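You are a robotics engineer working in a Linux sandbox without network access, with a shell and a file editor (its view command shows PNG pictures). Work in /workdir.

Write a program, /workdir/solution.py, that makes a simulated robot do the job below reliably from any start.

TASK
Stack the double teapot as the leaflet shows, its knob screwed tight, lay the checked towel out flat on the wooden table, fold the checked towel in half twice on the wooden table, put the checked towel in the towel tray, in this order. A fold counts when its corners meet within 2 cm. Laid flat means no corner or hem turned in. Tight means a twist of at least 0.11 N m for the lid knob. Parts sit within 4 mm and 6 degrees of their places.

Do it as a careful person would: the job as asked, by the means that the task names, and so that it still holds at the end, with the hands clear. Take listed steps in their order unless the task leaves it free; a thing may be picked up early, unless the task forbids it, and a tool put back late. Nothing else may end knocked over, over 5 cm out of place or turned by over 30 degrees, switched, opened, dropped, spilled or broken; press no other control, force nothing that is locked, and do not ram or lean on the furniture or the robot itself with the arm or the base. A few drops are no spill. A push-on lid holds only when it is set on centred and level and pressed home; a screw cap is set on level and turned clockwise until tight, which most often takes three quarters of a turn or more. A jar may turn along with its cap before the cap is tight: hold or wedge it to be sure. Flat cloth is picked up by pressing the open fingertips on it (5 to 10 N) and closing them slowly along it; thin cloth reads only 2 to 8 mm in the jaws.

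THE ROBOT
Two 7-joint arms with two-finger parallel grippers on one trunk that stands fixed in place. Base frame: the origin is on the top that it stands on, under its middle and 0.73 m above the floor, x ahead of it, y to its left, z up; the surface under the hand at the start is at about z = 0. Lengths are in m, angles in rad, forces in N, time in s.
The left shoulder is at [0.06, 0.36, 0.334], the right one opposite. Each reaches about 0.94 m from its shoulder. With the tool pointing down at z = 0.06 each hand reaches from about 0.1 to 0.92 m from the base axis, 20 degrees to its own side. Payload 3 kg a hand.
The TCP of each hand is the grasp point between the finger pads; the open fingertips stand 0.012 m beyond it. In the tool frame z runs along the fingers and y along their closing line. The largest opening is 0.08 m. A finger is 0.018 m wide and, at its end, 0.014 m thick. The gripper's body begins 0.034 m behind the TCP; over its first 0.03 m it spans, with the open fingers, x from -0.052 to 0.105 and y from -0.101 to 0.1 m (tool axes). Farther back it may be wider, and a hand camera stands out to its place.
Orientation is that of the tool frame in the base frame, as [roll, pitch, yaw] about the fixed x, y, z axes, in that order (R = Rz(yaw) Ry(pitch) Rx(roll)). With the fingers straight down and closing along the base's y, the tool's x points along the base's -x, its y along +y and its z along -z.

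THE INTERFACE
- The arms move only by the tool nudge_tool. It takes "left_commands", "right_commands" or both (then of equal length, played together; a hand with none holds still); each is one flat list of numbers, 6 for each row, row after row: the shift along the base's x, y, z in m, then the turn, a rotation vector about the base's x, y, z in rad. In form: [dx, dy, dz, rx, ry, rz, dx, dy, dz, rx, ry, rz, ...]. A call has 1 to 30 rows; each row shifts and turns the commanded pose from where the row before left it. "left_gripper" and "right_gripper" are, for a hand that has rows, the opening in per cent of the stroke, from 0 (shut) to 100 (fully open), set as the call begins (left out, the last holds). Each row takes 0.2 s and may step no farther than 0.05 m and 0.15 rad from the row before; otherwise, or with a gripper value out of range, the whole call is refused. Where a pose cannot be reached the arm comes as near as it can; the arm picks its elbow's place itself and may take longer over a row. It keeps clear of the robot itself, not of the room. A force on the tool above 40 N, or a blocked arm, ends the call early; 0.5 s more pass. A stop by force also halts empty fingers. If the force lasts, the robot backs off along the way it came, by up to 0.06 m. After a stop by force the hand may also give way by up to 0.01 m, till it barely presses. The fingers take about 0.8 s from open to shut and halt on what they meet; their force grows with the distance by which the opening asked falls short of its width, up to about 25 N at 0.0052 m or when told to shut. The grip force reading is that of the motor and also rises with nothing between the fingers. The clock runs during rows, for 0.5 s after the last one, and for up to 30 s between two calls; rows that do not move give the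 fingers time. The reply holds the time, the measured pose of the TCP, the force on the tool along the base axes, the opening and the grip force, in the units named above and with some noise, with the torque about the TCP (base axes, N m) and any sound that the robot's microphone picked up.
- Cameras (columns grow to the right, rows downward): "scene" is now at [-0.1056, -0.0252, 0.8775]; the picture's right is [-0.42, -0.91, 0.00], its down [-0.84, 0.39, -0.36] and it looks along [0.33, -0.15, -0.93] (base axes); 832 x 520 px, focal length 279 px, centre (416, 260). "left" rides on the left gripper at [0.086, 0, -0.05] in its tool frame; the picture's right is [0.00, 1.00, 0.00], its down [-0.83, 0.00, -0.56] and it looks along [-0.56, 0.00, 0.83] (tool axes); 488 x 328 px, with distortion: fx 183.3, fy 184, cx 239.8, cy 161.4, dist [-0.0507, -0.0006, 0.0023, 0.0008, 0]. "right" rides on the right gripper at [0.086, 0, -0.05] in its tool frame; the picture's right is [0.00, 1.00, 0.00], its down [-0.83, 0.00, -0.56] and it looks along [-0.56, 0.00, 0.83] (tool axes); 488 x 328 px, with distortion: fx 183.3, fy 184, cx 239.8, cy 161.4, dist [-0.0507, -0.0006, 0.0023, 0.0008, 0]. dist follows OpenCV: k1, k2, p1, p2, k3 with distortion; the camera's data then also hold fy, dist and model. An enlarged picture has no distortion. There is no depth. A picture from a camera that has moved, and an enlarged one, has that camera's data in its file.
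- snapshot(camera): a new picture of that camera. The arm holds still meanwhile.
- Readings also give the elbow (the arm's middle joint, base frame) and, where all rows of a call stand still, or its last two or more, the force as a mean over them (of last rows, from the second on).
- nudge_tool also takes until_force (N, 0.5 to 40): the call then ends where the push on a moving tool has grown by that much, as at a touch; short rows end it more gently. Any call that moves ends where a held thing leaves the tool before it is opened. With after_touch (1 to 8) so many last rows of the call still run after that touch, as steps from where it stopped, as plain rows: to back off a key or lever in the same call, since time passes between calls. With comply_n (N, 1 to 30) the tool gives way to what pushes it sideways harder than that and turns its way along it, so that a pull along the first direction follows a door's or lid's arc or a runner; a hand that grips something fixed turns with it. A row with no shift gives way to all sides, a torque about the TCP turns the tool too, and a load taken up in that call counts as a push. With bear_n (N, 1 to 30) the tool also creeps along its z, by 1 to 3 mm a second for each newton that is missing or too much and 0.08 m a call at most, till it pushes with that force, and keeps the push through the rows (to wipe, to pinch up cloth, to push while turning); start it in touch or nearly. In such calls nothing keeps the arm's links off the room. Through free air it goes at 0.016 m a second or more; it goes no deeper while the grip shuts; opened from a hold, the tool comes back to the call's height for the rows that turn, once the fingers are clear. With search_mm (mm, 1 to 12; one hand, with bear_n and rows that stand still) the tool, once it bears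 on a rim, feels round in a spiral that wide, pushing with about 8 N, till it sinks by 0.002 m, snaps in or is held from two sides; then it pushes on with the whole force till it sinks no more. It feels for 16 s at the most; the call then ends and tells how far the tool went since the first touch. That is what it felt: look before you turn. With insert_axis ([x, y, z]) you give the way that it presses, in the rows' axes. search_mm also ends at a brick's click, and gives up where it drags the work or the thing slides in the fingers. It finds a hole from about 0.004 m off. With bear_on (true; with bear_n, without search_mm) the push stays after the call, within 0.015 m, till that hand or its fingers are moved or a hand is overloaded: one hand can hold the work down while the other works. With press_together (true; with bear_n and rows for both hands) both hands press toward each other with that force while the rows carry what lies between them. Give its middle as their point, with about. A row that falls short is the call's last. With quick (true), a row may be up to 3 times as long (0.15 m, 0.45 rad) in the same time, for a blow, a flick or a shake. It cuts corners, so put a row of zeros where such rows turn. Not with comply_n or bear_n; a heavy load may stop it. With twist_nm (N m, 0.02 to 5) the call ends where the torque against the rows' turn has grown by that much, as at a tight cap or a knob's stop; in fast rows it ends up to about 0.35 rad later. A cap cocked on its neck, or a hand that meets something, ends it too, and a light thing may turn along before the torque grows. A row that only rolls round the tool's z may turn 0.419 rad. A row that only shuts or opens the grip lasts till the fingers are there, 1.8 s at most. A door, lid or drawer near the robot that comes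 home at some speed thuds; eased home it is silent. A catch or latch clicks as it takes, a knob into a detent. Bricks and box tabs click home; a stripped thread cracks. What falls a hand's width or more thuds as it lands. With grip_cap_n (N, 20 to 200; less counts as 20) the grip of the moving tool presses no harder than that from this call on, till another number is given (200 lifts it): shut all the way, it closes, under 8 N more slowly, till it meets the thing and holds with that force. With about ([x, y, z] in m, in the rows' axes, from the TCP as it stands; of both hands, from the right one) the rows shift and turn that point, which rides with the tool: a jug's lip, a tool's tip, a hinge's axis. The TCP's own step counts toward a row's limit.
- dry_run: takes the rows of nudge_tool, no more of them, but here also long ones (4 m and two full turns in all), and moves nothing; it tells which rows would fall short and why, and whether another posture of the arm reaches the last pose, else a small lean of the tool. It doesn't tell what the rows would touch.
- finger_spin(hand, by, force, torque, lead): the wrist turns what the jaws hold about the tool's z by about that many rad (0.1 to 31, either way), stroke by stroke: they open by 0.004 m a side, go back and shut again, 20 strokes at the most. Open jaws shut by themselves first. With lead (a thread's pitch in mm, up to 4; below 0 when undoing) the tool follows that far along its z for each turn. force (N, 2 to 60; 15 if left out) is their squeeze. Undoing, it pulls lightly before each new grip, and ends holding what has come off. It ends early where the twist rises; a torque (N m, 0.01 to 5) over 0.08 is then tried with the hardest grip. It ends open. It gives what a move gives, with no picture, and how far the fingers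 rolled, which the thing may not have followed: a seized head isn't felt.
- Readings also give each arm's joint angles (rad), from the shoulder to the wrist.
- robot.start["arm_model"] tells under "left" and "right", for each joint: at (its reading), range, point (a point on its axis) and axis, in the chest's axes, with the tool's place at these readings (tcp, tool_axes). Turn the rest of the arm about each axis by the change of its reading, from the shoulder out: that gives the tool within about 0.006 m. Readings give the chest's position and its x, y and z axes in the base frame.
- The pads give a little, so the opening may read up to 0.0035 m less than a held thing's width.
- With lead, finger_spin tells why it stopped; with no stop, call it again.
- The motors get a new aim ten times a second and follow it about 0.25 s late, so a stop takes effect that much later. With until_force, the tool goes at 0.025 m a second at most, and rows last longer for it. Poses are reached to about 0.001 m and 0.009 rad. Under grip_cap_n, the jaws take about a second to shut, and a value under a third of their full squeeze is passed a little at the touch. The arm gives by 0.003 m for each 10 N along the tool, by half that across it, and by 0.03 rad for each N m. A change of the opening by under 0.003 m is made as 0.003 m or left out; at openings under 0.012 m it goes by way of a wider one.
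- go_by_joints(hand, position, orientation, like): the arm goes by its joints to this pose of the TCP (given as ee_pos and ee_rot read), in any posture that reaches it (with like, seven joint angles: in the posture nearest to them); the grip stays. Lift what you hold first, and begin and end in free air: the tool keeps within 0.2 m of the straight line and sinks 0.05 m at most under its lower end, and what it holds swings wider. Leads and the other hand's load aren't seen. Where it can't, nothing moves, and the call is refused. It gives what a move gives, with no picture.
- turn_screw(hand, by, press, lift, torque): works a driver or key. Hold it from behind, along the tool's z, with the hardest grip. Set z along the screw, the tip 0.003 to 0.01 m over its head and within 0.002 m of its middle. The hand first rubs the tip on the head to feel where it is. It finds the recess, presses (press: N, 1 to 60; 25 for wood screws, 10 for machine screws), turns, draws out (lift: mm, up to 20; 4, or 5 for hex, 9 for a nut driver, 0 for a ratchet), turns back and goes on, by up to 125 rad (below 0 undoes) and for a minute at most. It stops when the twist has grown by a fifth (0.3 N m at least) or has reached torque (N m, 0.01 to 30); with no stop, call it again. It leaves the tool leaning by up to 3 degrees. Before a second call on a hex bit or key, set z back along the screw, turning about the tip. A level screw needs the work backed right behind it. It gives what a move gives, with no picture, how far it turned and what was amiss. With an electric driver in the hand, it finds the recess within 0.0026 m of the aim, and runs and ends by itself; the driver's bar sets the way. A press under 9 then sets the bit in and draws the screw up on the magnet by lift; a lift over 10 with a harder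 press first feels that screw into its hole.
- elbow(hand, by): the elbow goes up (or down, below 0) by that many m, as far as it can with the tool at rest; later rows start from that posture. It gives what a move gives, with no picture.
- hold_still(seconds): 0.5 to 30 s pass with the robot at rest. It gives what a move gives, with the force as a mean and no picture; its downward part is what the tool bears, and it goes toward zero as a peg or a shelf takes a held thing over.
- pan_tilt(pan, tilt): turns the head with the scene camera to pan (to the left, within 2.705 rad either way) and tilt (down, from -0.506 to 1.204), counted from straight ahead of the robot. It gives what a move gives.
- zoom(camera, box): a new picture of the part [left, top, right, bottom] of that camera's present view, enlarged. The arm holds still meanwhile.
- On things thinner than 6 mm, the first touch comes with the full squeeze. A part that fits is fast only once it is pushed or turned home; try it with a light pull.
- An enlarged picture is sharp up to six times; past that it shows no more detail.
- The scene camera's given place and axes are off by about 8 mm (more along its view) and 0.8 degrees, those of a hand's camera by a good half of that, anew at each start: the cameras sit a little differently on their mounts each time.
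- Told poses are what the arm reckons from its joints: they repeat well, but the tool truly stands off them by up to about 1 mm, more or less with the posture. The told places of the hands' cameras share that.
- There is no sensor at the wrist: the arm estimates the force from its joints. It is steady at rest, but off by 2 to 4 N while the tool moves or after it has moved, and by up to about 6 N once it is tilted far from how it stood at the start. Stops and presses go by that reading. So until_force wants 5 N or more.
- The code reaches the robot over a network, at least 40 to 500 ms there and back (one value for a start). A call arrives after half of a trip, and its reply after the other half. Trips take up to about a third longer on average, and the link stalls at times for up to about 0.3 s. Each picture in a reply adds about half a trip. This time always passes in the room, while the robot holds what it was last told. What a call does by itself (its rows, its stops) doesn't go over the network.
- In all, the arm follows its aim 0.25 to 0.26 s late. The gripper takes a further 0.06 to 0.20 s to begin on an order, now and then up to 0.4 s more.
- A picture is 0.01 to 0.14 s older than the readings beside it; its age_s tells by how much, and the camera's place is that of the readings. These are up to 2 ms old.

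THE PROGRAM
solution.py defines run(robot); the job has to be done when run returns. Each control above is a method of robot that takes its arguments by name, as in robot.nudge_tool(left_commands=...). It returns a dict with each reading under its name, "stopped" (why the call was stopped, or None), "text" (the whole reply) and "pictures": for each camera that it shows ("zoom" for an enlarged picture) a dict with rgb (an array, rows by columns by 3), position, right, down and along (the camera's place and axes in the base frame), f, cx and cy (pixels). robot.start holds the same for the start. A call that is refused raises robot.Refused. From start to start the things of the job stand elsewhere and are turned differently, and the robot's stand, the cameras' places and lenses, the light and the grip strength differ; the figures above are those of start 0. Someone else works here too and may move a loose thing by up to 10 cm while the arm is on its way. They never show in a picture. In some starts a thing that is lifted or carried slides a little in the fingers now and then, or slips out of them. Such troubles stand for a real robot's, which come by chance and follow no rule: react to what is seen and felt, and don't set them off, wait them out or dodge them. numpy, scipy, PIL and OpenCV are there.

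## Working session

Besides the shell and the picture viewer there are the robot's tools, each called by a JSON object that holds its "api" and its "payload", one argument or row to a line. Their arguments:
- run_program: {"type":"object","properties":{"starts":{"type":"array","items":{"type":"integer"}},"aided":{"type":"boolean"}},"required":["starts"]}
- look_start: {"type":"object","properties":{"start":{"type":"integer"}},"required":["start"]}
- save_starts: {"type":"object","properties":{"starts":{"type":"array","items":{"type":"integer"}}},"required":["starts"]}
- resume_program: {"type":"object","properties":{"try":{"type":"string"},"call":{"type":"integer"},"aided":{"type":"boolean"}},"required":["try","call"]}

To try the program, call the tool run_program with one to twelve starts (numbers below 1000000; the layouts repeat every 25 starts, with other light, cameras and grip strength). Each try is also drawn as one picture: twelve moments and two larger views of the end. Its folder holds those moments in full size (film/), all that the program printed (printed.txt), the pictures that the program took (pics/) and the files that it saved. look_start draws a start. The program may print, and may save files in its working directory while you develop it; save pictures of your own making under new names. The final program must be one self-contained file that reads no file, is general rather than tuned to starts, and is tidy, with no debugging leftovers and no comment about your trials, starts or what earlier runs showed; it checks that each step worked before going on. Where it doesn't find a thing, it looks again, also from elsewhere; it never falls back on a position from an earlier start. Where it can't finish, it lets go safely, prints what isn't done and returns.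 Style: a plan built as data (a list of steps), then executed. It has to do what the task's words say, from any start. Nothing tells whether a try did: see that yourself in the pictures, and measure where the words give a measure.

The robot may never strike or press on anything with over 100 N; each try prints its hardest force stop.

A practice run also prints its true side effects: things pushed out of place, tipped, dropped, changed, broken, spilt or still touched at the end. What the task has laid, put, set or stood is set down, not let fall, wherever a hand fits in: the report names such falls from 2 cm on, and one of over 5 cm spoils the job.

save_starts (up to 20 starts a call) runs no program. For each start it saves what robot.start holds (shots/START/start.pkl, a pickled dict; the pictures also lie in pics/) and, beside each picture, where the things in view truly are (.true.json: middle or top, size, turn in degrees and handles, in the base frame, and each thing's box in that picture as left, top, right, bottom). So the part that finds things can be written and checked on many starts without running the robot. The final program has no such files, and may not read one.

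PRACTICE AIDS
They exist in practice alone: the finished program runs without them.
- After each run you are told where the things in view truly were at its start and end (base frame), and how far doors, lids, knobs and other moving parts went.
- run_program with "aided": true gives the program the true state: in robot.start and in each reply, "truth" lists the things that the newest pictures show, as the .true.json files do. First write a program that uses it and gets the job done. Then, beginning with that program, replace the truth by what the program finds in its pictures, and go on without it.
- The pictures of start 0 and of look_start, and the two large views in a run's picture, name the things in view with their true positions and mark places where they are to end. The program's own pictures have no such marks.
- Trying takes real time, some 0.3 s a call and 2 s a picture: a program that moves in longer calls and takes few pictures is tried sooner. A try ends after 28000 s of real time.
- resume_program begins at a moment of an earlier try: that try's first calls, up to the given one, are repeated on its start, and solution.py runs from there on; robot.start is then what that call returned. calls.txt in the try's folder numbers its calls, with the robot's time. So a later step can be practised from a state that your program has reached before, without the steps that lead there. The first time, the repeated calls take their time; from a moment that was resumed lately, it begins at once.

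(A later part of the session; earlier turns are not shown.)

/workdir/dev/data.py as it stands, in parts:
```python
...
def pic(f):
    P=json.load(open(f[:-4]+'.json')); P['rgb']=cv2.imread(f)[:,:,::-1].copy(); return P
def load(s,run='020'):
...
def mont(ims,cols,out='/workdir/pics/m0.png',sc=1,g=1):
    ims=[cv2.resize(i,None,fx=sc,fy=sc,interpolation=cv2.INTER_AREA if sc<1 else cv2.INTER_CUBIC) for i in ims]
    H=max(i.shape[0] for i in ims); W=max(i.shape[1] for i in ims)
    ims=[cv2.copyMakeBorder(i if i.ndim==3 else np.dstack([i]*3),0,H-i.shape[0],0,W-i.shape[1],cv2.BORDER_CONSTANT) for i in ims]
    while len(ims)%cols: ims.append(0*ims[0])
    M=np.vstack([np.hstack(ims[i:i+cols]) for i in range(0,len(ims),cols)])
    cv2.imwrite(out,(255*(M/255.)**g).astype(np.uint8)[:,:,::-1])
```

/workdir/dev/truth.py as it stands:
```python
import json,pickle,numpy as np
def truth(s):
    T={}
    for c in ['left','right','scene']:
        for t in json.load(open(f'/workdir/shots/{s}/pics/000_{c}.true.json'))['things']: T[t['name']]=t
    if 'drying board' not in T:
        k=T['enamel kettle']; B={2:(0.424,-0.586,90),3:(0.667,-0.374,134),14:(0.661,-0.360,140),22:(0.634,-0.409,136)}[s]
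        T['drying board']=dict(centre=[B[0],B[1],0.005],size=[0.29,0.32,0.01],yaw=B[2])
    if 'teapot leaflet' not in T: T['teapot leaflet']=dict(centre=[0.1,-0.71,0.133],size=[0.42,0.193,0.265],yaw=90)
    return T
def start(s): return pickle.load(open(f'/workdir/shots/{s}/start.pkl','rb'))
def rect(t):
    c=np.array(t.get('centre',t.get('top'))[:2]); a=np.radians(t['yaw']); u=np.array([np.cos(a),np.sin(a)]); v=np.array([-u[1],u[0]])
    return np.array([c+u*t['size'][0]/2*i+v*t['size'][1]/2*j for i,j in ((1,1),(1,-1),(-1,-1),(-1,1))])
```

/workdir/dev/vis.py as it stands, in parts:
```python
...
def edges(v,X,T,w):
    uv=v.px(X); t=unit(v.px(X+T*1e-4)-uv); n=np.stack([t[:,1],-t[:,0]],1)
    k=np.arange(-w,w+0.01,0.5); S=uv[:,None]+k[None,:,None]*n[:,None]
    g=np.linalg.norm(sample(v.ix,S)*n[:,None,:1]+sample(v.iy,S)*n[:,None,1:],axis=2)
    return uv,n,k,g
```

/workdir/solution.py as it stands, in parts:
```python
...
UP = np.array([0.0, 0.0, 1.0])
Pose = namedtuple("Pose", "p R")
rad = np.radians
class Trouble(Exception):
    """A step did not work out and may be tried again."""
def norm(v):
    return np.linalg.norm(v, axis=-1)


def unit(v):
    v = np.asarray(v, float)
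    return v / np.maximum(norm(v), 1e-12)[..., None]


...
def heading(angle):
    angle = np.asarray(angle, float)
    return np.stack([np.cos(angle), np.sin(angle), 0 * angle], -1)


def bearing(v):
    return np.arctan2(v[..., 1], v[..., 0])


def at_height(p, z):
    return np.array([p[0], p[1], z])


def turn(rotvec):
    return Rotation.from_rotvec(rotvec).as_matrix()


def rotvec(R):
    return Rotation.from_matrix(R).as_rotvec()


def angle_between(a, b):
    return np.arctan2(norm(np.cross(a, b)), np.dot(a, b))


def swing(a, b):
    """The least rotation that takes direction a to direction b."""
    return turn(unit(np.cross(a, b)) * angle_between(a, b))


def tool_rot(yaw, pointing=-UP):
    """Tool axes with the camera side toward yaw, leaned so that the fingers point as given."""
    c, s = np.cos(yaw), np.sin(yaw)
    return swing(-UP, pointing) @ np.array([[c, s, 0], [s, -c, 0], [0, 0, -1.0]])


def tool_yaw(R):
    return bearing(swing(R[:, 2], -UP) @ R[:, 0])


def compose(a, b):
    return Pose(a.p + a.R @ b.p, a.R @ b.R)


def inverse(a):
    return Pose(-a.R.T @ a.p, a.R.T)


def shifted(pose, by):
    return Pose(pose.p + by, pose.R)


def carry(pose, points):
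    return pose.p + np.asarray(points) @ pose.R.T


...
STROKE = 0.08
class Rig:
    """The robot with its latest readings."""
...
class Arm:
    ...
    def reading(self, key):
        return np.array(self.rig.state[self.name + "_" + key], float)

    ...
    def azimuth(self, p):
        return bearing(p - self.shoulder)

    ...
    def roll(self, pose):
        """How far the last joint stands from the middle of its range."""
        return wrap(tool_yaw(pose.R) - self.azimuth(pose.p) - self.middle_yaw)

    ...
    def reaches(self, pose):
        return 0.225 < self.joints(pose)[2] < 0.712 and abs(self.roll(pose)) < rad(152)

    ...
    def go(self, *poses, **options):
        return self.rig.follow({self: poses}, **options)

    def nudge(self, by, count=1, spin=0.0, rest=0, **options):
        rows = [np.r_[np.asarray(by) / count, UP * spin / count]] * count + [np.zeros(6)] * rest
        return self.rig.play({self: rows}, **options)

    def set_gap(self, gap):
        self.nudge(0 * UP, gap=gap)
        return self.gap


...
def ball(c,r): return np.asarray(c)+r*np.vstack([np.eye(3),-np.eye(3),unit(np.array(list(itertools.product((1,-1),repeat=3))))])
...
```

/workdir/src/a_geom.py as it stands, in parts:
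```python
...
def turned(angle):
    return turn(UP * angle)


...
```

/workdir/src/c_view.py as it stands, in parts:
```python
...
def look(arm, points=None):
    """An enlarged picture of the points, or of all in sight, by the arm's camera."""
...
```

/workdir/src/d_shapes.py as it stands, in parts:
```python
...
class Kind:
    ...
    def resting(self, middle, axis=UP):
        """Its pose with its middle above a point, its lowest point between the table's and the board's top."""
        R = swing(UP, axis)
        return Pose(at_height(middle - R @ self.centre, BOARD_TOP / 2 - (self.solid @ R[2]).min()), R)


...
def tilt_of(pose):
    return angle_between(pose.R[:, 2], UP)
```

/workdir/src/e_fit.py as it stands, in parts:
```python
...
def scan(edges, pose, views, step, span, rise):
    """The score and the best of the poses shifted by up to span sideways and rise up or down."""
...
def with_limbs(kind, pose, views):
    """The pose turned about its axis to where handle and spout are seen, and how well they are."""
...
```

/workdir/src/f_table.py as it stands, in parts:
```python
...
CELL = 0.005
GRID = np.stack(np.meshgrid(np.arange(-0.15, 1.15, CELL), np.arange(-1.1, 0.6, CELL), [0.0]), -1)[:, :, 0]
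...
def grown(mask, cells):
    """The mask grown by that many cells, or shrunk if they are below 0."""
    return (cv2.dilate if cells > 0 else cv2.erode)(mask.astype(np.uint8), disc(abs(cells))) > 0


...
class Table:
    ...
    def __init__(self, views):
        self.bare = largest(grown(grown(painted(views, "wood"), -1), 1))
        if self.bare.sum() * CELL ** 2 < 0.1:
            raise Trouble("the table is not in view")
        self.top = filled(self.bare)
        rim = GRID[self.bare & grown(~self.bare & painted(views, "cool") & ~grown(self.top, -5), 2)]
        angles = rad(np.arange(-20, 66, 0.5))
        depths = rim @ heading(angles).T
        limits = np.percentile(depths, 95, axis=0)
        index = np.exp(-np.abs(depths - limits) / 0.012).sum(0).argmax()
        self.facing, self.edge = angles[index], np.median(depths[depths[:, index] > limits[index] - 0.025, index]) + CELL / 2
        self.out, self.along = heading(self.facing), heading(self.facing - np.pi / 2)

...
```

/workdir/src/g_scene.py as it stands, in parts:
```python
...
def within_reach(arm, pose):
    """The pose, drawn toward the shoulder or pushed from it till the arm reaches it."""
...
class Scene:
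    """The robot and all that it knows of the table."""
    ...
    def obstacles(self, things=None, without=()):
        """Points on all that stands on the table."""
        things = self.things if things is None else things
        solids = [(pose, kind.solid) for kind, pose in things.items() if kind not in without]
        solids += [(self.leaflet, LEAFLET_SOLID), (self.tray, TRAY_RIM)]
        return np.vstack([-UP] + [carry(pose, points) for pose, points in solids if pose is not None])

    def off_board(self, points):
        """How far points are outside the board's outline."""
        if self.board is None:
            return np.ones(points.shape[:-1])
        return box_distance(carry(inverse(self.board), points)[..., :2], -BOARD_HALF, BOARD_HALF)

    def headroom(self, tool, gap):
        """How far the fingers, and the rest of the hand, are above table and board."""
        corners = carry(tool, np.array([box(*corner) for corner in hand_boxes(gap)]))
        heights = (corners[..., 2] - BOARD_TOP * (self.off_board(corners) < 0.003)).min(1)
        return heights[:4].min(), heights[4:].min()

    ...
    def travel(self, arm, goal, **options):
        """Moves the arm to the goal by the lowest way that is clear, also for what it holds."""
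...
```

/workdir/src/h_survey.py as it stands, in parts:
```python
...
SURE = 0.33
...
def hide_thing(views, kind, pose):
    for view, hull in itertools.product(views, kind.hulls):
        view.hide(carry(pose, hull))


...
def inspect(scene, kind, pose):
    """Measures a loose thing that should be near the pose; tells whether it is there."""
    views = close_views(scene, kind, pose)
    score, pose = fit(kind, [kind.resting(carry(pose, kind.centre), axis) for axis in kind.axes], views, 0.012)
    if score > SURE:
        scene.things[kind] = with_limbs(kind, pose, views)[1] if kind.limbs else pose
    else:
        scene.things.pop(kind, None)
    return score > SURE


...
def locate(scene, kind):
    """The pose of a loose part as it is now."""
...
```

```bash
cd /workdir && sed -i 's/index\]) + CELL \/ 2/index]) - CELL \/ 2/' src/f_table.py && python - <<'EOF'
s=open('/workdir/src/h_survey.py').read()
s=s.replace('''    score, pose = fit(kind, [kind.resting(carry(pose, kind.centre), axis) for axis in kind.axes], views, 0.012)
''','''    middle = carry(pose, kind.centre)
    guesses = [kind.resting(middle, axis) for axis in kind.axes]
    if middle[2] > 0.09:
        guesses = [shifted(guess, middle - carry(guess, kind.centre)) for guess in guesses]
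    score, pose = fit(kind, guesses, views, 0.012)
''').replace('"""Measures a loose thing that','"""Measures a thing that')
open('/workdir/src/h_survey.py','w').write(s)
EOF
cat > src/i_grasp.py <<'EOF'
# ---------------------------------------------------------------- taking and setting down the teapot's parts

# touch: height on the part at which the fingers take it; base: what it goes on; rise: its foot above that of its base.
Handling = namedtuple("Handling", "touch width base rise")
HANDLING = {TEAPOT: Handling(0.073, 0.060, KETTLE, 0.092), STRAINER: Handling(0.050, 0.059, TEAPOT, 0.037),
            LID: Handling(0.030, 0.004, STRAINER, 0.048), COLLAR: Handling(0.006, 0.0285, LID, 0.022),
            KNOB: Handling(0.012, 0.025, LID, 0.032)}
Load = namedtuple("Load", "kind pose")
SMALL_LEANS, ALL_LEANS = (0, 10, 20), (0, 10, 20, 35, 45, 55, 67, 80, 90)


def opening(kind):
    return min(STROKE, max(HANDLING[kind].width + 0.018, 0.03))


def backed_off(kind, tool):
    """The tool drawn back till the fingers are clear of the part."""
    return shifted(tool, -tool.R[:, 2] * (kind.height - HANDLING[kind].touch + 0.022))


def holds(arm):
    if arm.load is not None and abs(arm.gap - HANDLING[arm.load.kind].width + 0.0005) > 0.0025 + 0.03 * arm.gap:
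        arm.load = None
    return arm.load is not None


def crowding(scene, kind, tool, points):
    """The cost of working at a pose: 0 with room to spare, infinite where the arm cannot."""
    arm = scene.right
    poses = [tool, backed_off(kind, tool)]
    if not all(arm.reaches(pose) for pose in poses):
        return np.inf
    room = min(scene.room(arm, pose, opening(kind), points) for pose in poses)
    return np.inf if room < 0.002 else 150 * max(0.014 - room, 0)


def choose_grasp(scene, kind, pose, things, leans=SMALL_LEANS, onward=lambda load: 0):
    """The cheapest way to take a part from among these things, or None; onward tells the cost of what follows."""
    arm, axis = scene.right, pose.R[:, 2]
    on_stack = pose.p[2] > 0.06
    points = np.vstack([scene.obstacles(things, [kind] + scene.stacked * on_stack)] + [carry(pose, limb) for limb in kind.hulls[1:] if kind.limbs])
    level = unit(np.cross(UP, axis) + [1e-6, 0, 0])
    options = []
    for spin, lean in itertools.product(rad(np.arange(0, 360, 15)), {rad(way * lean) for lean in leans for way in (1, -1)}):
        closing = turn(axis * spin) @ level
        pointing = turn(closing * lean) @ -axis
        tool = Pose(pose.p + axis * HANDLING[kind].touch - 0.007 * pointing * (abs(lean) < 0.5), np.column_stack([np.cross(closing, pointing), closing, pointing]))
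        if pointing[2] < -0.6 and abs(closing[2]) < 0.45:
            options.append((6 * abs(lean) + 3 * abs(closing[2]) + 2 * (1 + pointing[2]) + 0.2 * abs(arm.roll(tool) - arm.roll(arm.pose)), tool))
    cheapest, choice = np.inf, None
    for cost, tool in sorted(options, key=lambda option: option[0]):
        lift = max(0.001 - min(scene.headroom(tool, gap)[0] for gap in (opening(kind), HANDLING[kind].width)), 0)
        if cost < cheapest and lift < 0.0035:
            tool = shifted(tool, -lift * tool.R[:, 2])
            cost += 400 * lift + crowding(scene, kind, tool, points)
            cost += onward(Load(kind, compose(inverse(tool), pose))) if cost < cheapest else 0
            if cost < cheapest:
                cheapest, choice = cost, tool
    return choice


def choose_setting(scene, load, goals, points):
    """The cost and the tool's pose for the easiest of these poses of the held part."""
    arm = scene.right
    tools = [compose(goal, inverse(load.pose)) for goal in goals]
    costs = [crowding(scene, load.kind, tool, points) + 0.2 * abs(arm.roll(tool) - arm.roll(arm.pose)) + max(abs(arm.roll(tool)) - 2.2, 0) for tool in tools]
    return min(costs), tools[int(np.argmin(costs))]


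def spun(pose):
    return [Pose(pose.p, turned(angle) @ pose.R) for angle in rad(np.arange(0, 360, 20))]


def feel_way(arm, goal, force=6.0):
    """Moves straight to the goal unless something is in the way; tells how far short it stopped."""
    for _ in range(3):
        way = goal.p - arm.pose.p
        count = int(norm(way) / 0.004) + 1
        before = arm.pose.p
        if not arm.nudge(way, count, until_force=force) or norm(arm.pose.p - before) < 0.0015:
            break
        force += 1.5
    return (goal.p - arm.pose.p) @ unit(way)


def pick(scene, kind, tool):
    """Takes a part and lifts it, after a last look that it is still where it was."""
    arm, pose = scene.right, scene.things[kind]
    scene.travel(arm, backed_off(kind, tool), gap=STROKE)
    score, seen = fit(kind, [pose], [look(arm, ball(carry(pose, kind.centre), 1.3 * norm(kind.solid - kind.centre).max()))], 0.004, 0, FLAT)
    if score < 0.25 or norm(seen.p - pose.p) > 0.003:
        raise Trouble("the %s is no longer where it was" % kind.name)
    tool = shifted(tool, seen.p - pose.p)
    arm.go(backed_off(kind, tool), gap=opening(kind))
    if feel_way(arm, tool, 9.0) > 0.003:
        raise Trouble("the fingers met something above the " + kind.name)
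    arm.set_gap(0)
    local = compose(inverse(arm.pose), seen)
    arm.load = Load(kind, shifted(local, [0, -carry(local, UP * HANDLING[kind].touch)[1], 0]))
    if holds(arm):
        del scene.things[kind]
        arm.go(within_reach(arm, shifted(arm.pose, UP * (0.06 if pose.p[2] > 0.06 else 0.03))), speed=0.1)
    if not holds(arm):
        scene.things[kind] = pose
        raise Trouble("the fingers missed the " + kind.name)


def release(scene):
    """Lets go of the part where it is and draws the fingers off it."""
    arm, kind = scene.right, scene.right.load.kind
    scene.things[kind], arm.load = compose(arm.pose, arm.load.pose), None
    arm.set_gap(opening(kind))
    arm.go(backed_off(kind, arm.pose), speed=0.1)


def seen_in_hand(scene, view):
    """Corrects the held part's pose in the hand by a picture of it."""
    arm, kind = scene.right, scene.right.load.kind
    pose = compose(arm.pose, arm.load.pose)
    score, found = fit(kind, [pose], [view], 0.003, 0.002, (0.002, 0.002, 0.0003, 0.001, 0.001, 1e-4))
    pivot = carry(pose, UP * HANDLING[kind].touch)
    swung = [turn(arm.pose.R[:, 1] * angle) for angle in rad([0, -5, 5, -10, 10, -17, 17])]
    other_score, other = fit(kind, [Pose(pivot + R @ (pose.p - pivot), R @ pose.R) for R in swung], [view], 0.006, 0.006)
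    if other_score > score + 0.08:
        score, found = other_score, other
    if score > 0.25:
        arm.load = Load(kind, compose(inverse(arm.pose), found))
    hide_thing([view], kind, compose(arm.pose, arm.load.pose))


def free_places(scene, kind, things):
    """Upright poses on bare, flat wood from which the part is easily taken while these things stand."""
    arm, table = scene.right, scene.table
    spots = GRID[::5, ::5][grown(table.bare, -(kind.radius + 0.02) / CELL)[::5, ::5]]
    spots[:, 2] = BOARD_TOP * (scene.off_board(spots) < 0)
    size = norm(kind.solid[:, :2]).max()
    apart = cKDTree(scene.obstacles(without=[kind])[:, :2]).query(spots[:, :2])[0] - size
    spots = spots[(np.abs(scene.off_board(spots)) > kind.radius + 0.01) & (apart > 0.03) & (spots @ table.out < table.edge - 0.07)]
    costs = norm(spots - scene.things[KETTLE].p) + 3 * np.maximum(np.abs(norm((spots - arm.shoulder)[:, :2]) - 0.52) - 0.12, 0)
    places = (Pose(spot, np.eye(3)) for spot in spots[np.argsort(costs)][:150:2])
    return list(itertools.islice((place for place in places if choose_grasp(scene, kind, place, things, (0,))), 8))


def set_down(scene, goals):
    """Sets the held part down at the easiest of these poses."""
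    arm, kind = scene.right, scene.right.load.kind
    cost, tool = choose_setting(scene, arm.load, goals, scene.obstacles())
    if np.isinf(cost):
        raise Trouble("no room to set the %s down" % kind.name)
    scene.travel(arm, shifted(tool, UP * 0.02))
    feel_way(arm, shifted(tool, -UP * 0.006))
    release(scene)


def set_aside(scene, kind, things):
    """Moves a part to a handy place, upright if the hand can do that in one go, else turned so that it can next time."""
    pose, points = scene.things[kind], scene.obstacles(without=[kind])
    places = free_places(scene, kind, things)
    upright = [goal for place in places for goal in spun(place)]
    lying = [kind.resting(place.p, swing(UP, unit(at_height(scene.right.shoulder - place.p, 0))) @ [0, 0, 1]) for place in places]
    lying = [shifted(goal, UP * (place.p[2] - BOARD_TOP / 2)) for goal, place in zip(lying, places)]
    for goals in (upright, lying) if places else ():
        costs = {}

        def onward(load):
            key = tuple(load.pose.R[:, 2].round(2))
            if key not in costs:
                costs[key] = choose_setting(scene, load, goals, points)[0]
            return costs[key]

        tool = choose_grasp(scene, kind, pose, scene.things, ALL_LEANS, onward)
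        if tool is not None:
            pick(scene, kind, tool)
            return set_down(scene, goals)
    raise Trouble("no way to take the " + kind.name)


EOF
cat > src/j_teapot.py <<'EOF'
# ---------------------------------------------------------------- the teapot

SCREW_STROKE, ROLL_START = 5.2, -3.3
GIVE = 0.00046


def seat_of(kind, things):
    """The pose that a part is to have in the stack."""
    base = HANDLING[kind].base
    mouth = carry(things[base], UP * base.height)
    return Pose(mouth + UP * (HANDLING[kind].rise - base.height), turned(bearing(things[KETTLE].R[:, 0])))


def settings(scene, kind):
    seat = seat_of(kind, scene.things)
    return [seat] if kind.limbs else spun(seat)


def finished_stack(scene):
    """The things as they will stand when all is stacked."""
    things = dict(scene.things)
    for kind in HANDLING:
        things[kind] = things[kind] if kind in scene.stacked else seat_of(kind, things)
    return things


def clear_the_way(scene):
    """Moves the parts that the growing stack would put out of the arm's reach."""
    stack = finished_stack(scene)
    for index, kind in list(enumerate(HANDLING))[1:]:
        things = dict(scene.things)
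        things.update({earlier: stack[earlier] for earlier in list(HANDLING)[:index]})

        def blocked():
            return choose_grasp(scene, kind, scene.things[kind], things) is None

        if kind not in scene.things or tilt_of(scene.things[kind]) > rad(35) or blocked():
            for _ in range(4):
                locate(scene, kind)
                if not blocked():
                    break
                set_aside(scene, kind, things)


def fetch(scene, kind):
    """Takes a part in such a way that it can be put in its place."""
    for _ in range(3):
        pose, points = locate(scene, kind), scene.obstacles(without=scene.stacked + [kind])
        goals = settings(scene, kind)[::3]
        tool = choose_grasp(scene, kind, pose, scene.things, onward=lambda load: choose_setting(scene, load, goals, points)[0])
        if tool is not None:
            return pick(scene, kind, tool)
        set_aside(scene, kind, scene.things)
    raise Trouble("no way to take the " + kind.name)


def find_stack_again(scene):
    """Looks from higher up for the stack, which is not where it was."""
    arm, top = scene.right, scene.stacked[-1]
    pose = scene.things[top]
    scene.travel(arm, within_reach(arm, Pose(carry(pose, UP * (top.height + 0.2)) - 0.09 * arm.pose.R[:, 0], arm.pose.R)))
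    view = look(arm, ball(carry(pose, top.centre), 0.17))
    if arm.load is not None:
        hide_thing([view], arm.load.kind, compose(arm.pose, arm.load.pose))
    score, found = fit(top, [scan(top.edges, pose, [view], 0.004, 0.12, 0)[1]], [view], 0.005, 0, FLAT)
    if score < 0.25:
        raise Trouble("the %s is not in view" % top.name)
    for kind in scene.stacked:
        scene.things[kind] = shifted(scene.things[kind], found.p - pose.p)
    if top.limbs:
        scene.things[top] = with_limbs(top, found, [view])[1]


def line_up(scene, kind):
    """Brings the held part over its place, measuring both in one picture; gives the tool's pose with the part seated."""
    arm, base = scene.right, HANDLING[kind].base
    for attempt in range(3):
        cost, tool = choose_setting(scene, arm.load, settings(scene, kind), scene.obstacles(without=scene.stacked))
        if np.isinf(cost):
            raise Trouble("the %s cannot be brought to its place as it is held" % kind.name)
        hover = UP * (base.height - HANDLING[kind].rise + 0.012)
        scene.travel(arm, shifted(tool, hover - 1.1 * kind.radius * unit(at_height(tool.R[:, 0], 0))))
        if not holds(arm):
            raise Trouble("the %s has left the fingers" % kind.name)
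        held = compose(arm.pose, arm.load.pose)
        view = look(arm, np.vstack([carry(held, 1.15 * kind.hulls[0]), carry(scene.things[base], 1.1 * base.edges[1][1] - UP * 0.1 * base.height)]))
        seen_in_hand(scene, view)
        score, found = fit(base, [scene.things[base]], [view], 0.005, 0, FLAT)
        if score > SURE:
            scene.things[base] = found
            held, seat = compose(arm.pose, arm.load.pose), seat_of(kind, scene.things)
            R = seat.R if kind.limbs else swing(held.R[:, 2], UP) @ held.R
            tool = compose(Pose(seat.p, R), inverse(arm.load.pose))
            arm.go(shifted(tool, hover), speed=0.1)
            arm.go(shifted(tool, hover - UP * 0.006))
            return tool
        find_stack_again(scene)
    raise Trouble("the %s is not clearly seen" % base.name)


def stack(scene, kind):
    """Puts a part in its place in the stack and checks that it sits there."""
    arm = scene.right
    if not holds(arm):
        fetch(scene, kind)
    for _ in range(3):
        seated = line_up(scene, kind)
        if feel_way(arm, shifted(seated, -UP * 0.004)) < 0.0075:
            break
        arm.go(shifted(arm.pose, UP * 0.025), speed=0.1)
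    else:
        raise Trouble("the %s does not go into its place" % kind.name)
    release(scene)
    if not inspect(scene, kind, scene.things[kind]):
        raise Trouble("the %s is not on the stack" % kind.name)
    pose, seat = scene.things[kind], seat_of(kind, scene.things)
    off = carry(pose, kind.centre) - carry(seat, kind.centre)
    askew = norm(rotvec(pose.R @ seat.R.T)) if kind.limbs else tilt_of(pose)
    if norm(off[:2]) > 0.0035 or abs(off[2]) > 0.0035 or askew > rad(5 if kind.radius > 0.02 else 9):
        raise Trouble("the %s does not sit right" % kind.name)
    scene.stacked.append(kind)


def screw_knob(scene):
    """Screws the knob down while pressing on it, which keeps the lid from turning along, and tries whether it is tight."""
    arm = scene.right
    knob = scene.things[KNOB]
    stud = at_height((carry(knob, knob.R[2] * 0) + carry(scene.things[LID], UP * LID.height)) / 2, scene.things[LID].p[2] + 0.03)

    def stroke(height, press, angle, **options):
        back = arm.reading("joint angles")[6] - (ROLL_START if angle > 2 else min(0.0, arm.reading("joint angles")[6]))
        arm.set_gap(0.038)
        arm.go(Pose(stud + UP * height, tool_rot(tool_yaw(arm.pose.R))))
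        arm.nudge(0 * UP, int(back / 0.4) + 1, back)
        if abs(arm.set_gap(0) - HANDLING[KNOB].width) > 0.004:
            raise Trouble("the knob is not between the fingers")
        arm.nudge(-UP * GIVE * press, 2 + (press > 12), rest=int(press > 12))
        tight = arm.nudge(-UP * 0.0001 * angle, int(angle / (0.38 if angle > 2 else 0.12)) + 1, -angle, **options)
        arm.go(Pose(stud + UP * height, arm.pose.R), speed=0.02)
        return tight

    scene.travel(arm, Pose(stud + UP * 0.045, tool_rot(tool_yaw(arm.pose.R))), gap=0.038)
    for strokes in (5, 2, 2):
        for _ in range(strokes):
            stroke(0.019, 10, SCREW_STROKE)
        stroke(0.0135, 26, 1.2)
        if stroke(0.0135, 22, 0.5, twist_nm=0.13):
            break
    else:
        raise Trouble("the knob does not get tight")
    arm.set_gap(0.045)
    arm.go(shifted(arm.pose, UP * 0.05), speed=0.1)


EOF
python - <<'EOF'
s=open('/workdir/src/i_grasp.py').read()
s=s.replace('''    lying = [kind.resting(place.p, swing(UP, unit(at_height(scene.right.shoulder - place.p, 0))) @ [0, 0, 1]) for place in places]
    lying = [shifted(goal, UP * (place.p[2] - BOARD_TOP / 2)) for goal, place in zip(lying, places)]
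''','''    lying = []
    for place, aside in itertools.product(places, (0, -0.8, 0.8)):
        R = turned(scene.right.azimuth(place.p) + np.pi + aside - bearing(pose.R[:, 2])) @ pose.R
        lying.append(Pose(at_height(place.p - R @ kind.centre, place.p[2] - (kind.solid @ R[2]).min()), R))
''')
open('/workdir/src/i_grasp.py','w').write(s)
s=open('/workdir/src/j_teapot.py').read()
s=s.replace('''    knob = scene.things[KNOB]
    stud = at_height((carry(knob, knob.R[2] * 0) + carry(scene.things[LID], UP * LID.height)) / 2, scene.things[LID].p[2] + 0.03)
''','''    stud = at_height(carry(scene.things[KNOB], KNOB.centre) + carry(scene.things[LID], UP * LID.height), 0) / 2 + UP * STUD_FOOT
''').replace("GIVE = 0.00046\n","GIVE = 0.00046\nSTUD_FOOT = 0.217\n")
open('/workdir/src/j_teapot.py','w').write(s)
EOF
cat > src/z_plan.py <<'EOF'
# ---------------------------------------------------------------- the plan

Step = namedtuple("Step", "name action arguments tries")
PLAN = [
    Step("find the things", survey, (), 3),
    Step("move parts that would be hard to reach", clear_the_way, (), 4),
    Step("set the teapot on the kettle", stack, (TEAPOT,), 5),
    Step("put the strainer in the teapot", stack, (STRAINER,), 5),
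    Step("put the lid on the strainer", stack, (LID,), 5),
    Step("put the collar on the stud", stack, (COLLAR,), 5),
    Step("put the knob on the stud", stack, (KNOB,), 5),
    Step("screw the knob tight", screw_knob, (), 2),
]


def back_off(scene):
    """Draws the hands up from whatever went wrong; empty fingers open first."""
    for arm in (scene.right, scene.left):
        if arm.pose.p[2] < 0.3:
            if not holds(arm):
                arm.set_gap(min(arm.gap + 0.015, STROKE))
            arm.go(within_reach(arm, shifted(arm.pose, -0.04 * arm.pose.R[:, 2])), speed=0.1)


def let_go(scene):
    """Sets down what is still held."""
    if holds(scene.right):
        kind = scene.right.load.kind
        set_down(scene, [goal for place in free_places(scene, kind, scene.things) for goal in spun(place)])


def succeeds(scene, name, action, *arguments):
    try:
        action(scene, *arguments)
    except (Trouble, scene.rig.robot.Refused) as trouble:
        print("%s: %s" % (name, trouble))
        return False
    return True


def carry_out(scene, step):
    for _ in range(step.tries):
        if succeeds(scene, step.name, step.action, *step.arguments):
            return True
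        succeeds(scene, "back off", back_off)
    return False


def run(robot):
    scene = Scene(robot)
    for index, step in enumerate(PLAN):
        if not carry_out(scene, step):
            succeeds(scene, "let go", let_go)
            print("Not done: " + "; ".join(later.name for later in PLAN[index:]))
            return
    print("The job is done.")
EOF
cat > dev/x_dbg.py <<'EOF'


# ---- development tracing
import time as _time, traceback as _tb
np.set_printoptions(precision=4, suppress=True, linewidth=170)
_LOG = open('log.txt', 'w'); _S = []; _TR = {}
_NAMES = dict(kettle='enamel kettle', teapot='enamel teapot', strainer='tea strainer', lid='teapot lid', knob='lid knob', collar='knob collar')
def log(*a):
    print('%.0f' % float(_S[0].rig.state['t']) if _S else '', *a, file=_LOG, flush=True)
def _mm(v): return '(' + ' '.join('%.1f' % (1000 * x) for x in v) + ')'
def _err(kind, pose):
    t = _TR.get(_NAMES[kind.name])
    if not t: return ''
    d = carry(pose, kind.centre) - t['centre']
    if kind.limbs: d += heading(rad(t['yaw'])) * (0.003 if kind is TEAPOT else 0.0017)
    return 'err' + _mm(d) + ' tilt %.0f/%s' % (np.degrees(tilt_of(pose)), t['tilt'])
_Scene_init = Scene.__init__
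def _init(self, robot):
    if 'arm_model' not in robot.start:
        robot.start['arm_model'] = {'left': {'point': [[0.06, 0.36, 0]]}, 'right': {'point': [[0.06, -0.36, 0]]}}; robot.start['chest position'] = [0, 0, 0.334]
    _Scene_init(self, robot); _S.append(self)
Scene.__init__ = _init
_call = Rig.call; _N = [0, 0]
def _traced_call(self, control, **kw):
    r = _call(self, control, **kw); _N[0] += 1; _N[1] += control == 'zoom'
    for t in r.get('truth') or []: _TR[t['name']] = t
    extra = [x for x in r['text'].split('\n') if 'heard' in x or 'short' in x or 'reach' in x]
    if r['stopped'] or extra: log('   call', _N[0], str(r['stopped'])[:50], extra, r.get('right_ee_pos'), r.get('right_wrist_force'))
    return r
Rig.call = _traced_call
def _wrap(name, show):
    f = globals()[name]
    def g(*a, **k):
        t0 = _time.process_time(); r = f(*a, **k); m = show(r, *a, **k)
        if m: log(name, m, '[c%d p%d %.1fs]' % (_N[0], _N[1], _time.process_time() - t0))
        return r
    globals()[name] = g
_wrap('fit', lambda r, kind, poses, views, span, rise=1, *a, **k: None if span == 0.015 or span == 0.016 else '%s %.2f %s %s' % (kind.name, r[0], _mm(r[1].p), _err(kind, r[1])))
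_wrap('calibrate', lambda r, s: _mm(s.right.mount))
_wrap('detect', lambda r, kind, *a: kind.name + str([(round(float(q), 2), p.p[:2].round(3).tolist()) for q, p in r]))
_wrap('choose_grasp', lambda r, s, kind, pose, things, leans=0, *a, **k: None if leans == (0,) else kind.name + (' None' if r is None else ' lean %.0f tilt %.0f roll %.0f' % (np.degrees(angle_between(-r.R[:, 2], pose.R[:, 2])), np.degrees(angle_between(r.R[:, 2], -UP)), np.degrees(s.right.roll(r)))))
_wrap('pick', lambda r, s, kind, tool: 'gap %.4f' % s.right.gap)
_wrap('feel_way', lambda r, arm, *a: 'short %.1f' % (1000 * r))
_wrap('set_down', lambda r, s, g: _mm(s.right.pose.p))
_succeeds = succeeds
def succeeds(scene, name, action, *a):
    log('==', name, '[c%d]' % _N[0])
    def traced(*a):
        try: action(*a)
        except Trouble as t: log('TROUBLE', t); raise
    return _succeeds(scene, name, traced, *a)
EOF
cat > mk <<'EOF'
#!/bin/bash
# mk [extras...]: build solution.py from src (plus development files)
cd /workdir; cat src/[a-z]_*.py "$@" > solution.py; python -m py_compile solution.py
EOF
./mk dev/x_dbg.py; wc -l solution.py
```

```text
1382 solution.py
```

{"api": "run_program", "payload": {
  "starts": [25],
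  "aided": true
}}

```text
start 25: the program crashed; ended at 23 s after 16 calls; force stops 0; side effects: none; picture: runs/027_start25/film.png
truly, at the start (base frame, m): enamel kettle middle [0.559, -0.315, 0.06], turned 45.0 degrees; enamel teapot middle [0.643, -0.446, 0.05], turned 45.0 degrees; tea strainer middle [0.757, -0.478, 0.028], turned 127.0 degrees; teapot lid middle [0.852, -0.378, 0.02], turned 0.0 degrees; knob collar middle [0.612, -0.112, 0.004], turned 166.0 degrees; lid knob middle [0.751, -0.333, 0.02], turned -158.0 degrees; checked towel middle [0.356, -0.076, 0.01], its own corners [[0.54, -0.034, 0.001], [0.321, 0.109, 0.019], [0.355, -0.083, 0.014], [0.387, -0.279, 0.002]], 59% lying open; wooden table top [0.265, -0.251, 0.0], turned 135.0 degrees; towel tray top [0.182, 0.142, 0.004], turned 123.0 degrees; teapot leaflet middle [0.471, -0.629, 0.133], turned 139.0 degrees; drying board middle [0.622, -0.339, 0.005], turned 135.0 degrees
truly, at the end (base frame, m): enamel kettle middle [0.559, -0.315, 0.06], turned 45.0 degrees; enamel teapot middle [0.643, -0.446, 0.05], turned 45.0 degrees; tea strainer middle [0.757, -0.478, 0.028], turned 127.0 degrees; teapot lid middle [0.852, -0.378, 0.02], turned 0.0 degrees; knob collar middle [0.612, -0.112, 0.004], turned 166.0 degrees; lid knob middle [0.751, -0.333, 0.02], turned -158.0 degrees; checked towel middle [0.356, -0.076, 0.01], its own corners [[0.54, -0.034, 0.001], [0.321, 0.109, 0.019], [0.355, -0.083, 0.014], [0.387, -0.279, 0.002]], 59% lying open; wooden table top [0.265, -0.251, 0.0], turned 135.0 degrees; towel tray top [0.182, 0.142, 0.004], turned 123.0 degrees; drying board middle [0.622, -0.339, 0.005], turned 135.0 degrees; teapot leaflet middle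 [0.471, -0.629, 0.133], turned 139.0 degrees
Traceback (most recent call last):
  File "solution.py", line 1327, in run
    if not carry_out(scene, step):
           ~~~~~~~~~^^^^^^^^^^^^^
  File "solution.py", line 1318, in carry_out
    if succeeds(scene, step.name, step.action, *step.arguments):
       ~~~~~~~~^^^^^^^^^^^^^^^^^^^^^^^^^^^^^^^^^^^^^^^^^^^^^^^^
  File "solution.py", line 1382, in succeeds
    return _succeeds(scene, name, traced, *a)
  File "solution.py", line 1309, in succeeds
    action(scene, *arguments)
    ~~~~~~^^^^^^^^^^^^^^^^^^^
  File "solution.py", line 1380, in traced
    try: action(*a)
         ~~~~~~^^^^
  File "solution.py", line 1159, in clear_the_way
    if kind not in scene.things or tilt_of(scene.things[kind]) > rad(35) or blocked():
                                                                            ~~~~~~~^^
  File "solution.py", line 1157, in blocked
    return choose_grasp(scene, kind, scene.things[kind], things) is None
           ~~~~~~~~~~~~^^^^^^^^^^^^^^^^^^^^^^^^^^^^^^^^^^^^^^^^^
  File "solution.py", line 1365, in g
    t0 = _time.process_time(); r = f(*a, **k); m = show(r, *a, **k)
                                   ~^^^^^^^^^
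  File "solution.py", line 983, in choose_grasp
    points = np.vstack([scene.obstacles(things, [kind] + scene.stacked * on_stack)] + [carry(pose, limb) for limb in kind.hulls[1:] if kind.limbs])
                                                         ~~~~~~~~~~~~~~^~~~~~~~~~
TypeError: can't multiply sequence by non-int of type 'numpy.bool'
```

```bash
cd /workdir && sed -i 's/    on_stack = pose.p\[2\] > 0.06/    beneath = scene.stacked if pose.p[2] > 0.06 else []/; s/\[kind\] + scene.stacked \* on_stack/[kind] + beneath/' src/i_grasp.py && ./mk dev/x_dbg.py; wc -l src/*; cat runs/027_start25/log.txt
```

```text
   93 src/a_geom.py
  134 src/b_arm.py
  151 src/c_view.py
   90 src/d_shapes.py
  171 src/e_fit.py
   56 src/f_table.py
   85 src/g_scene.py
  162 src/h_survey.py
  179 src/i_grasp.py
  154 src/j_teapot.py
   56 src/z_plan.py
 1331 total
0 == find the things [c0]
6 detect kettle[(0.79, [0.559, -0.314])] [c8 p6 0.3s]
22 calibrate (1.6 -2.6 2.0 0.4 -1.5 -5.6) [c16 p10 1.8s]
22 detect teapot[(0.52, [0.645, -0.451]), (0.11, [0.612, -0.469]), (0.08, [0.886, -0.549])] [c16 p10 2.3s]
22 detect lid[(0.83, [0.852, -0.377])] [c16 p10 0.4s]
22 detect strainer[(0.57, [0.76, -0.479])] [c16 p10 0.7s]
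22 detect collar[(0.78, [0.612, -0.114])] [c16 p10 0.6s]
22 detect knob[(0.7, [0.753, -0.333])] [c16 p10 0.4s]
22 == move parts that would be hard to reach [c16]
```

{"api": "run_program", "payload": {
  "starts": [25],
  "aided": true
}}

```text
start 25: the program ran to its end; ended at 282 s after 202 calls; force stops 0; side effects: none; picture: runs/028_start25/film.png
truly, at the start (base frame, m): enamel kettle middle [0.559, -0.315, 0.06], turned 45.0 degrees; enamel teapot middle [0.643, -0.446, 0.05], turned 45.0 degrees; tea strainer middle [0.757, -0.478, 0.028], turned 127.0 degrees; teapot lid middle [0.852, -0.378, 0.02], turned 0.0 degrees; knob collar middle [0.612, -0.112, 0.004], turned 166.0 degrees; lid knob middle [0.751, -0.333, 0.02], turned -158.0 degrees; checked towel middle [0.356, -0.076, 0.01], its own corners [[0.54, -0.034, 0.001], [0.321, 0.109, 0.019], [0.355, -0.083, 0.014], [0.387, -0.279, 0.002]], 59% lying open; wooden table top [0.265, -0.251, 0.0], turned 135.0 degrees; towel tray top [0.182, 0.142, 0.004], turned 123.0 degrees; teapot leaflet middle [0.471, -0.629, 0.133], turned 139.0 degrees; drying board middle [0.622, -0.339, 0.005], turned 135.0 degrees
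truly, at the end (base frame, m): enamel kettle middle [0.559, -0.316, 0.06], turned 45.0 degrees; enamel teapot middle [0.562, -0.315, 0.142], turned 44.0 degrees; tea strainer middle [0.56, -0.318, 0.167], turned 122.0 degrees; teapot lid middle [0.559, -0.318, 0.207], turned -88.0 degrees; knob collar middle [0.56, -0.318, 0.213], turned 56.0 degrees; lid knob middle [0.559, -0.318, 0.227], turned 100.0 degrees; checked towel middle [0.356, -0.076, 0.01], its own corners [[0.54, -0.034, 0.001], [0.321, 0.109, 0.019], [0.355, -0.083, 0.014], [0.387, -0.279, 0.002]], 59% lying open; wooden table top [0.265, -0.251, 0.0], turned 135.0 degrees; towel tray top [0.182, 0.142, 0.004], turned 123.0 degrees; drying board middle [0.623, -0.339, 0.005], turned 135.0 degrees; teapot leaflet middle [0.471, -0.629, 0.133], turned 139.0 degrees
put the strainer in the teapot: the strainer does not sit right
The job is done.
```

```bash
cd /workdir && cut -c1-170 runs/028_start25/log.txt | tail -n +9
```

```text
21 == move parts that would be hard to reach [c16]
21 choose_grasp strainer lean 0 tilt 1 roll -108 [c16 p10 0.0s]
21 choose_grasp lid lean 0 tilt 1 roll -118 [c16 p10 0.0s]
21 choose_grasp collar lean 0 tilt 2 roll -109 [c16 p10 0.0s]
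21 choose_grasp knob lean 10 tilt 10 roll -108 [c16 p10 0.1s]
21 == set the teapot on the kettle [c16]
28 fit teapot 0.71 (641.6 -448.9 9.8) err(0.6 -0.8 -0.2) tilt 0/0 [c20 p12 0.4s]
28 choose_grasp teapot lean 0 tilt 0 roll -121 [c20 p12 0.1s]
30 fit teapot 0.65 (641.4 -449.7 9.8) err(0.4 -1.7 -0.2) tilt 0/0 [c22 p13 0.1s]
33 feel_way short 0.0 [c24 p13 0.0s]
36 pick gap 0.0597 [c26 p13 0.2s]
38 fit teapot 0.43 (563.8 -372.9 124.5) err(-0.0 0.1 1.5) tilt 0/0 [c28 p14 0.1s]
38 fit teapot 0.48 (564.0 -369.7 124.8) err(0.1 2.1 1.7) tilt 2/0 [c28 p14 0.2s]
38 fit kettle 0.70 (558.4 -316.8 10.0) err(0.6 -0.6 1.0) tilt 0/0 [c28 p14 0.0s]
43    call 31 stopped in row 5 (right hand): the force on the to [] [0.5593, -0.3188, 0.183] [2.5, 0.0, -2.8]
44    call 32 stopped in row 2 (right hand): the force on the to [] [0.5585, -0.3187, 0.1833] [2.1, -0.5, -2.3]
44 feel_way short 5.0 [c32 p14 0.0s]
49 fit teapot 0.70 (558.4 -316.8 102.1) err(-0.3 -0.9 0.1) tilt 0/0 [c38 p16 0.7s]
49 == put the strainer in the teapot [c38]
54 fit strainer 0.67 (758.9 -477.5 0.5) err(1.2 0.4 -0.0) tilt 1/0 [c42 p18 1.1s]
54 choose_grasp strainer lean 0 tilt 1 roll -140 [c42 p18 0.1s]
57 fit strainer 0.67 (758.8 -477.5 0.5) err(1.2 0.5 -0.0) tilt 1/0 [c44 p19 0.1s]
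60 feel_way short 1.0 [c46 p19 0.0s]
63 pick gap 0.0585 [c48 p19 0.2s]
66 fit strainer 0.31 (564.4 -348.2 194.1) err(1.4 1.8 0.6) tilt 0/1 [c50 p20 0.2s]
66 fit strainer 0.43 (562.7 -352.0 192.5) err(0.4 -1.6 -1.0) tilt 2/1 [c50 p20 0.4s]
66 fit teapot 0.70 (558.6 -317.0 102.1) err(-0.1 -1.1 0.1) tilt 0/0 [c50 p20 0.0s]
73    call 53 stopped in row 14 (right hand): the force on the t [] [0.5579, -0.3161, 0.1969] [3.1, -2.2, 0.9]
74 feel_way short 2.2 [c54 p20 0.0s]
79 fit strainer 0.54 (559.3 -320.1 138.8) err(1.1 -2.2 -0.8) tilt 6/0 [c60 p22 1.0s]
79 TROUBLE the strainer does not sit right
79 == back off [c60]
83 == put the strainer in the teapot [c62]
86 fit strainer 0.66 (558.7 -316.2 139.2) err(0.8 -0.8 -0.3) tilt 1/0 [c66 p24 0.9s]
86 choose_grasp strainer lean 0 tilt 1 roll -108 [c66 p24 0.1s]
88 fit strainer 0.56 (558.3 -315.8 139.2) err(0.4 -0.5 -0.3) tilt 1/0 [c68 p25 0.1s]
92 feel_way short 0.6 [c70 p25 0.0s]
95 pick gap 0.0581 [c72 p25 0.2s]
96 fit strainer 0.47 (580.5 -344.2 194.3) err(0.6 -0.1 -0.2) tilt 0/0 [c74 p26 0.1s]
96 fit strainer 0.47 (580.4 -343.8 194.5) err(0.2 0.2 0.0) tilt 0/0 [c74 p26 0.2s]
96 fit teapot 0.71 (558.7 -316.3 102.1) err(0.1 -0.5 0.1) tilt 0/0 [c74 p26 0.0s]
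102    call 77 stopped in row 14 (right hand): the force on the t [] [0.5593, -0.3169, 0.1967] [2.2, -1.0, 0.9]
104    call 78 stopped in row 1 (right hand): the force on the to [] [0.5591, -0.3167, 0.1966] [2.0, -0.8, 0.9]
104 feel_way short 3.8 [c78 p26 0.0s]
109 fit strainer 0.65 (560.2 -317.3 139.2) err(0.8 -0.5 -0.3) tilt 1/0 [c84 p28 1.4s]
109 == put the lid on the strainer [c84]
114 fit lid 0.81 (853.0 -377.7 0.8) err(1.1 0.3 0.3) tilt 0/0 [c88 p30 1.0s]
114 choose_grasp lid lean 10 tilt 10 roll -88 [c88 p30 0.1s]
117 fit lid 0.75 (853.0 -377.6 0.7) err(1.1 0.4 0.2) tilt 0/0 [c90 p31 0.1s]
121 feel_way short -1.1 [c92 p31 0.0s]
123 pick gap 0.0039 [c94 p31 0.1s]
127 fit lid 0.68 (584.6 -338.7 205.2) err(0.6 -0.7 -0.3) tilt 0/1 [c96 p32 0.1s]
127 fit lid 0.69 (584.6 -338.7 205.3) err(0.5 -0.7 -0.2) tilt 0/1 [c96 p32 0.2s]
127 fit strainer 0.69 (560.4 -317.4 139.2) err(1.0 -0.7 -0.3) tilt 1/0 [c96 p32 0.0s]
131    call 99 stopped in row 5 (right hand): the force on the to [] [0.5588, -0.3165, 0.2241] [0.2, -0.4, 1.3]
132    call 100 stopped in row 1 (right hand): the force on the to [] [0.5585, -0.3162, 0.2241] [-0.1, -0.7, 1.9]
132 feel_way short 3.6 [c100 p32 0.0s]
139 fit lid 0.77 (559.7 -317.2 187.5) err(0.8 -0.2 -0.0) tilt 0/0 [c106 p34 0.9s]
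139 == put the collar on the stud [c106]
145 fit collar 0.75 (612.8 -111.5 0.2) err(0.9 0.4 0.2) tilt 1/0 [c110 p36 1.2s]
145 choose_grasp collar lean 0 tilt 1 roll -122 [c110 p36 0.1s]
148 fit collar 0.75 (612.5 -111.6 0.3) err(0.5 0.4 0.3) tilt 1/0 [c112 p37 0.3s]
152 feel_way short -0.3 [c114 p37 0.0s]
154 pick gap 0.0273 [c116 p37 0.4s]
158 fit collar 0.52 (564.3 -329.2 240.6) err(-0.7 1.8 1.6) tilt 0/1 [c118 p38 0.1s]
158 fit collar 0.53 (565.4 -332.1 238.7) err(0.4 -1.0 -0.3) tilt 1/1 [c118 p38 0.3s]
158 fit lid 0.76 (559.4 -317.2 187.4) err(0.4 -0.2 -0.1) tilt 0/0 [c118 p38 0.0s]
163    call 121 stopped in row 7 (right hand): the force on the to [] [0.5607, -0.3182, 0.2224] [0.5, -0.4, 0.4]
164    call 122 stopped in row 2 (right hand): the force on the to [] [0.561, -0.3183, 0.2223] [0.5, -0.9, 0.7]
164 feel_way short 5.2 [c122 p38 0.0s]
169 fit collar 0.72 (561.2 -318.9 209.5) err(1.2 0.3 0.5) tilt 3/0 [c128 p40 1.2s]
169 == put the knob on the stud [c128]
175 fit knob 0.76 (752.3 -333.3 10.2) err(1.3 -0.4 0.2) tilt 1/0 [c132 p42 1.4s]
175 choose_grasp knob lean 10 tilt 11 roll -108 [c132 p42 0.2s]
178 fit knob 0.85 (752.0 -333.3 10.2) err(1.0 -0.4 0.2) tilt 1/0 [c134 p43 0.1s]
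182 feel_way short -0.6 [c136 p43 0.0s]
184 pick gap 0.0242 [c138 p43 0.2s]
187 fit knob 0.76 (566.4 -328.3 238.2) err(0.4 -0.3 0.2) tilt 0/0 [c140 p44 0.1s]
187 fit knob 0.78 (566.6 -328.6 238.0) err(0.6 -0.6 0.0) tilt 1/0 [c140 p44 0.2s]
187 fit lid 0.56 (560.3 -318.7 187.4) err(0.4 0.3 -0.1) tilt 0/0 [c140 p44 0.0s]
192    call 143 stopped in row 5 (right hand): the force on the to [] [0.5609, -0.3197, 0.2378] [2.8, 0.8, 0.7]
193    call 144 stopped in row 1 (right hand): the force on the to [] [0.5611, -0.3197, 0.2378] [2.9, 0.8, 0.2]
193 feel_way short 3.6 [c144 p44 0.0s]
198 fit knob 0.76 (560.5 -318.9 219.1) err(0.5 0.0 0.1) tilt 0/0 [c150 p46 1.2s]
198 == screw the knob tight [c150]
278    call 199 stopped in row 2 (right hand): the torque grew by  [] [0.5583, -0.3181, 0.2209] [2.1, -1.7, 0.2]
```

```bash
cd /workdir && python -c "
import sys; sys.path.insert(0,'dev')
from data import *
fs=sorted(glob.glob('runs/028_start25/pics/*_zoom.png'))
mont([pic(fs[i-1])['rgb'] for i in (14,20,26,32,38,44,21,22)],4,g=0.6,sc=0.8)
"
```

```text
(no output)
```

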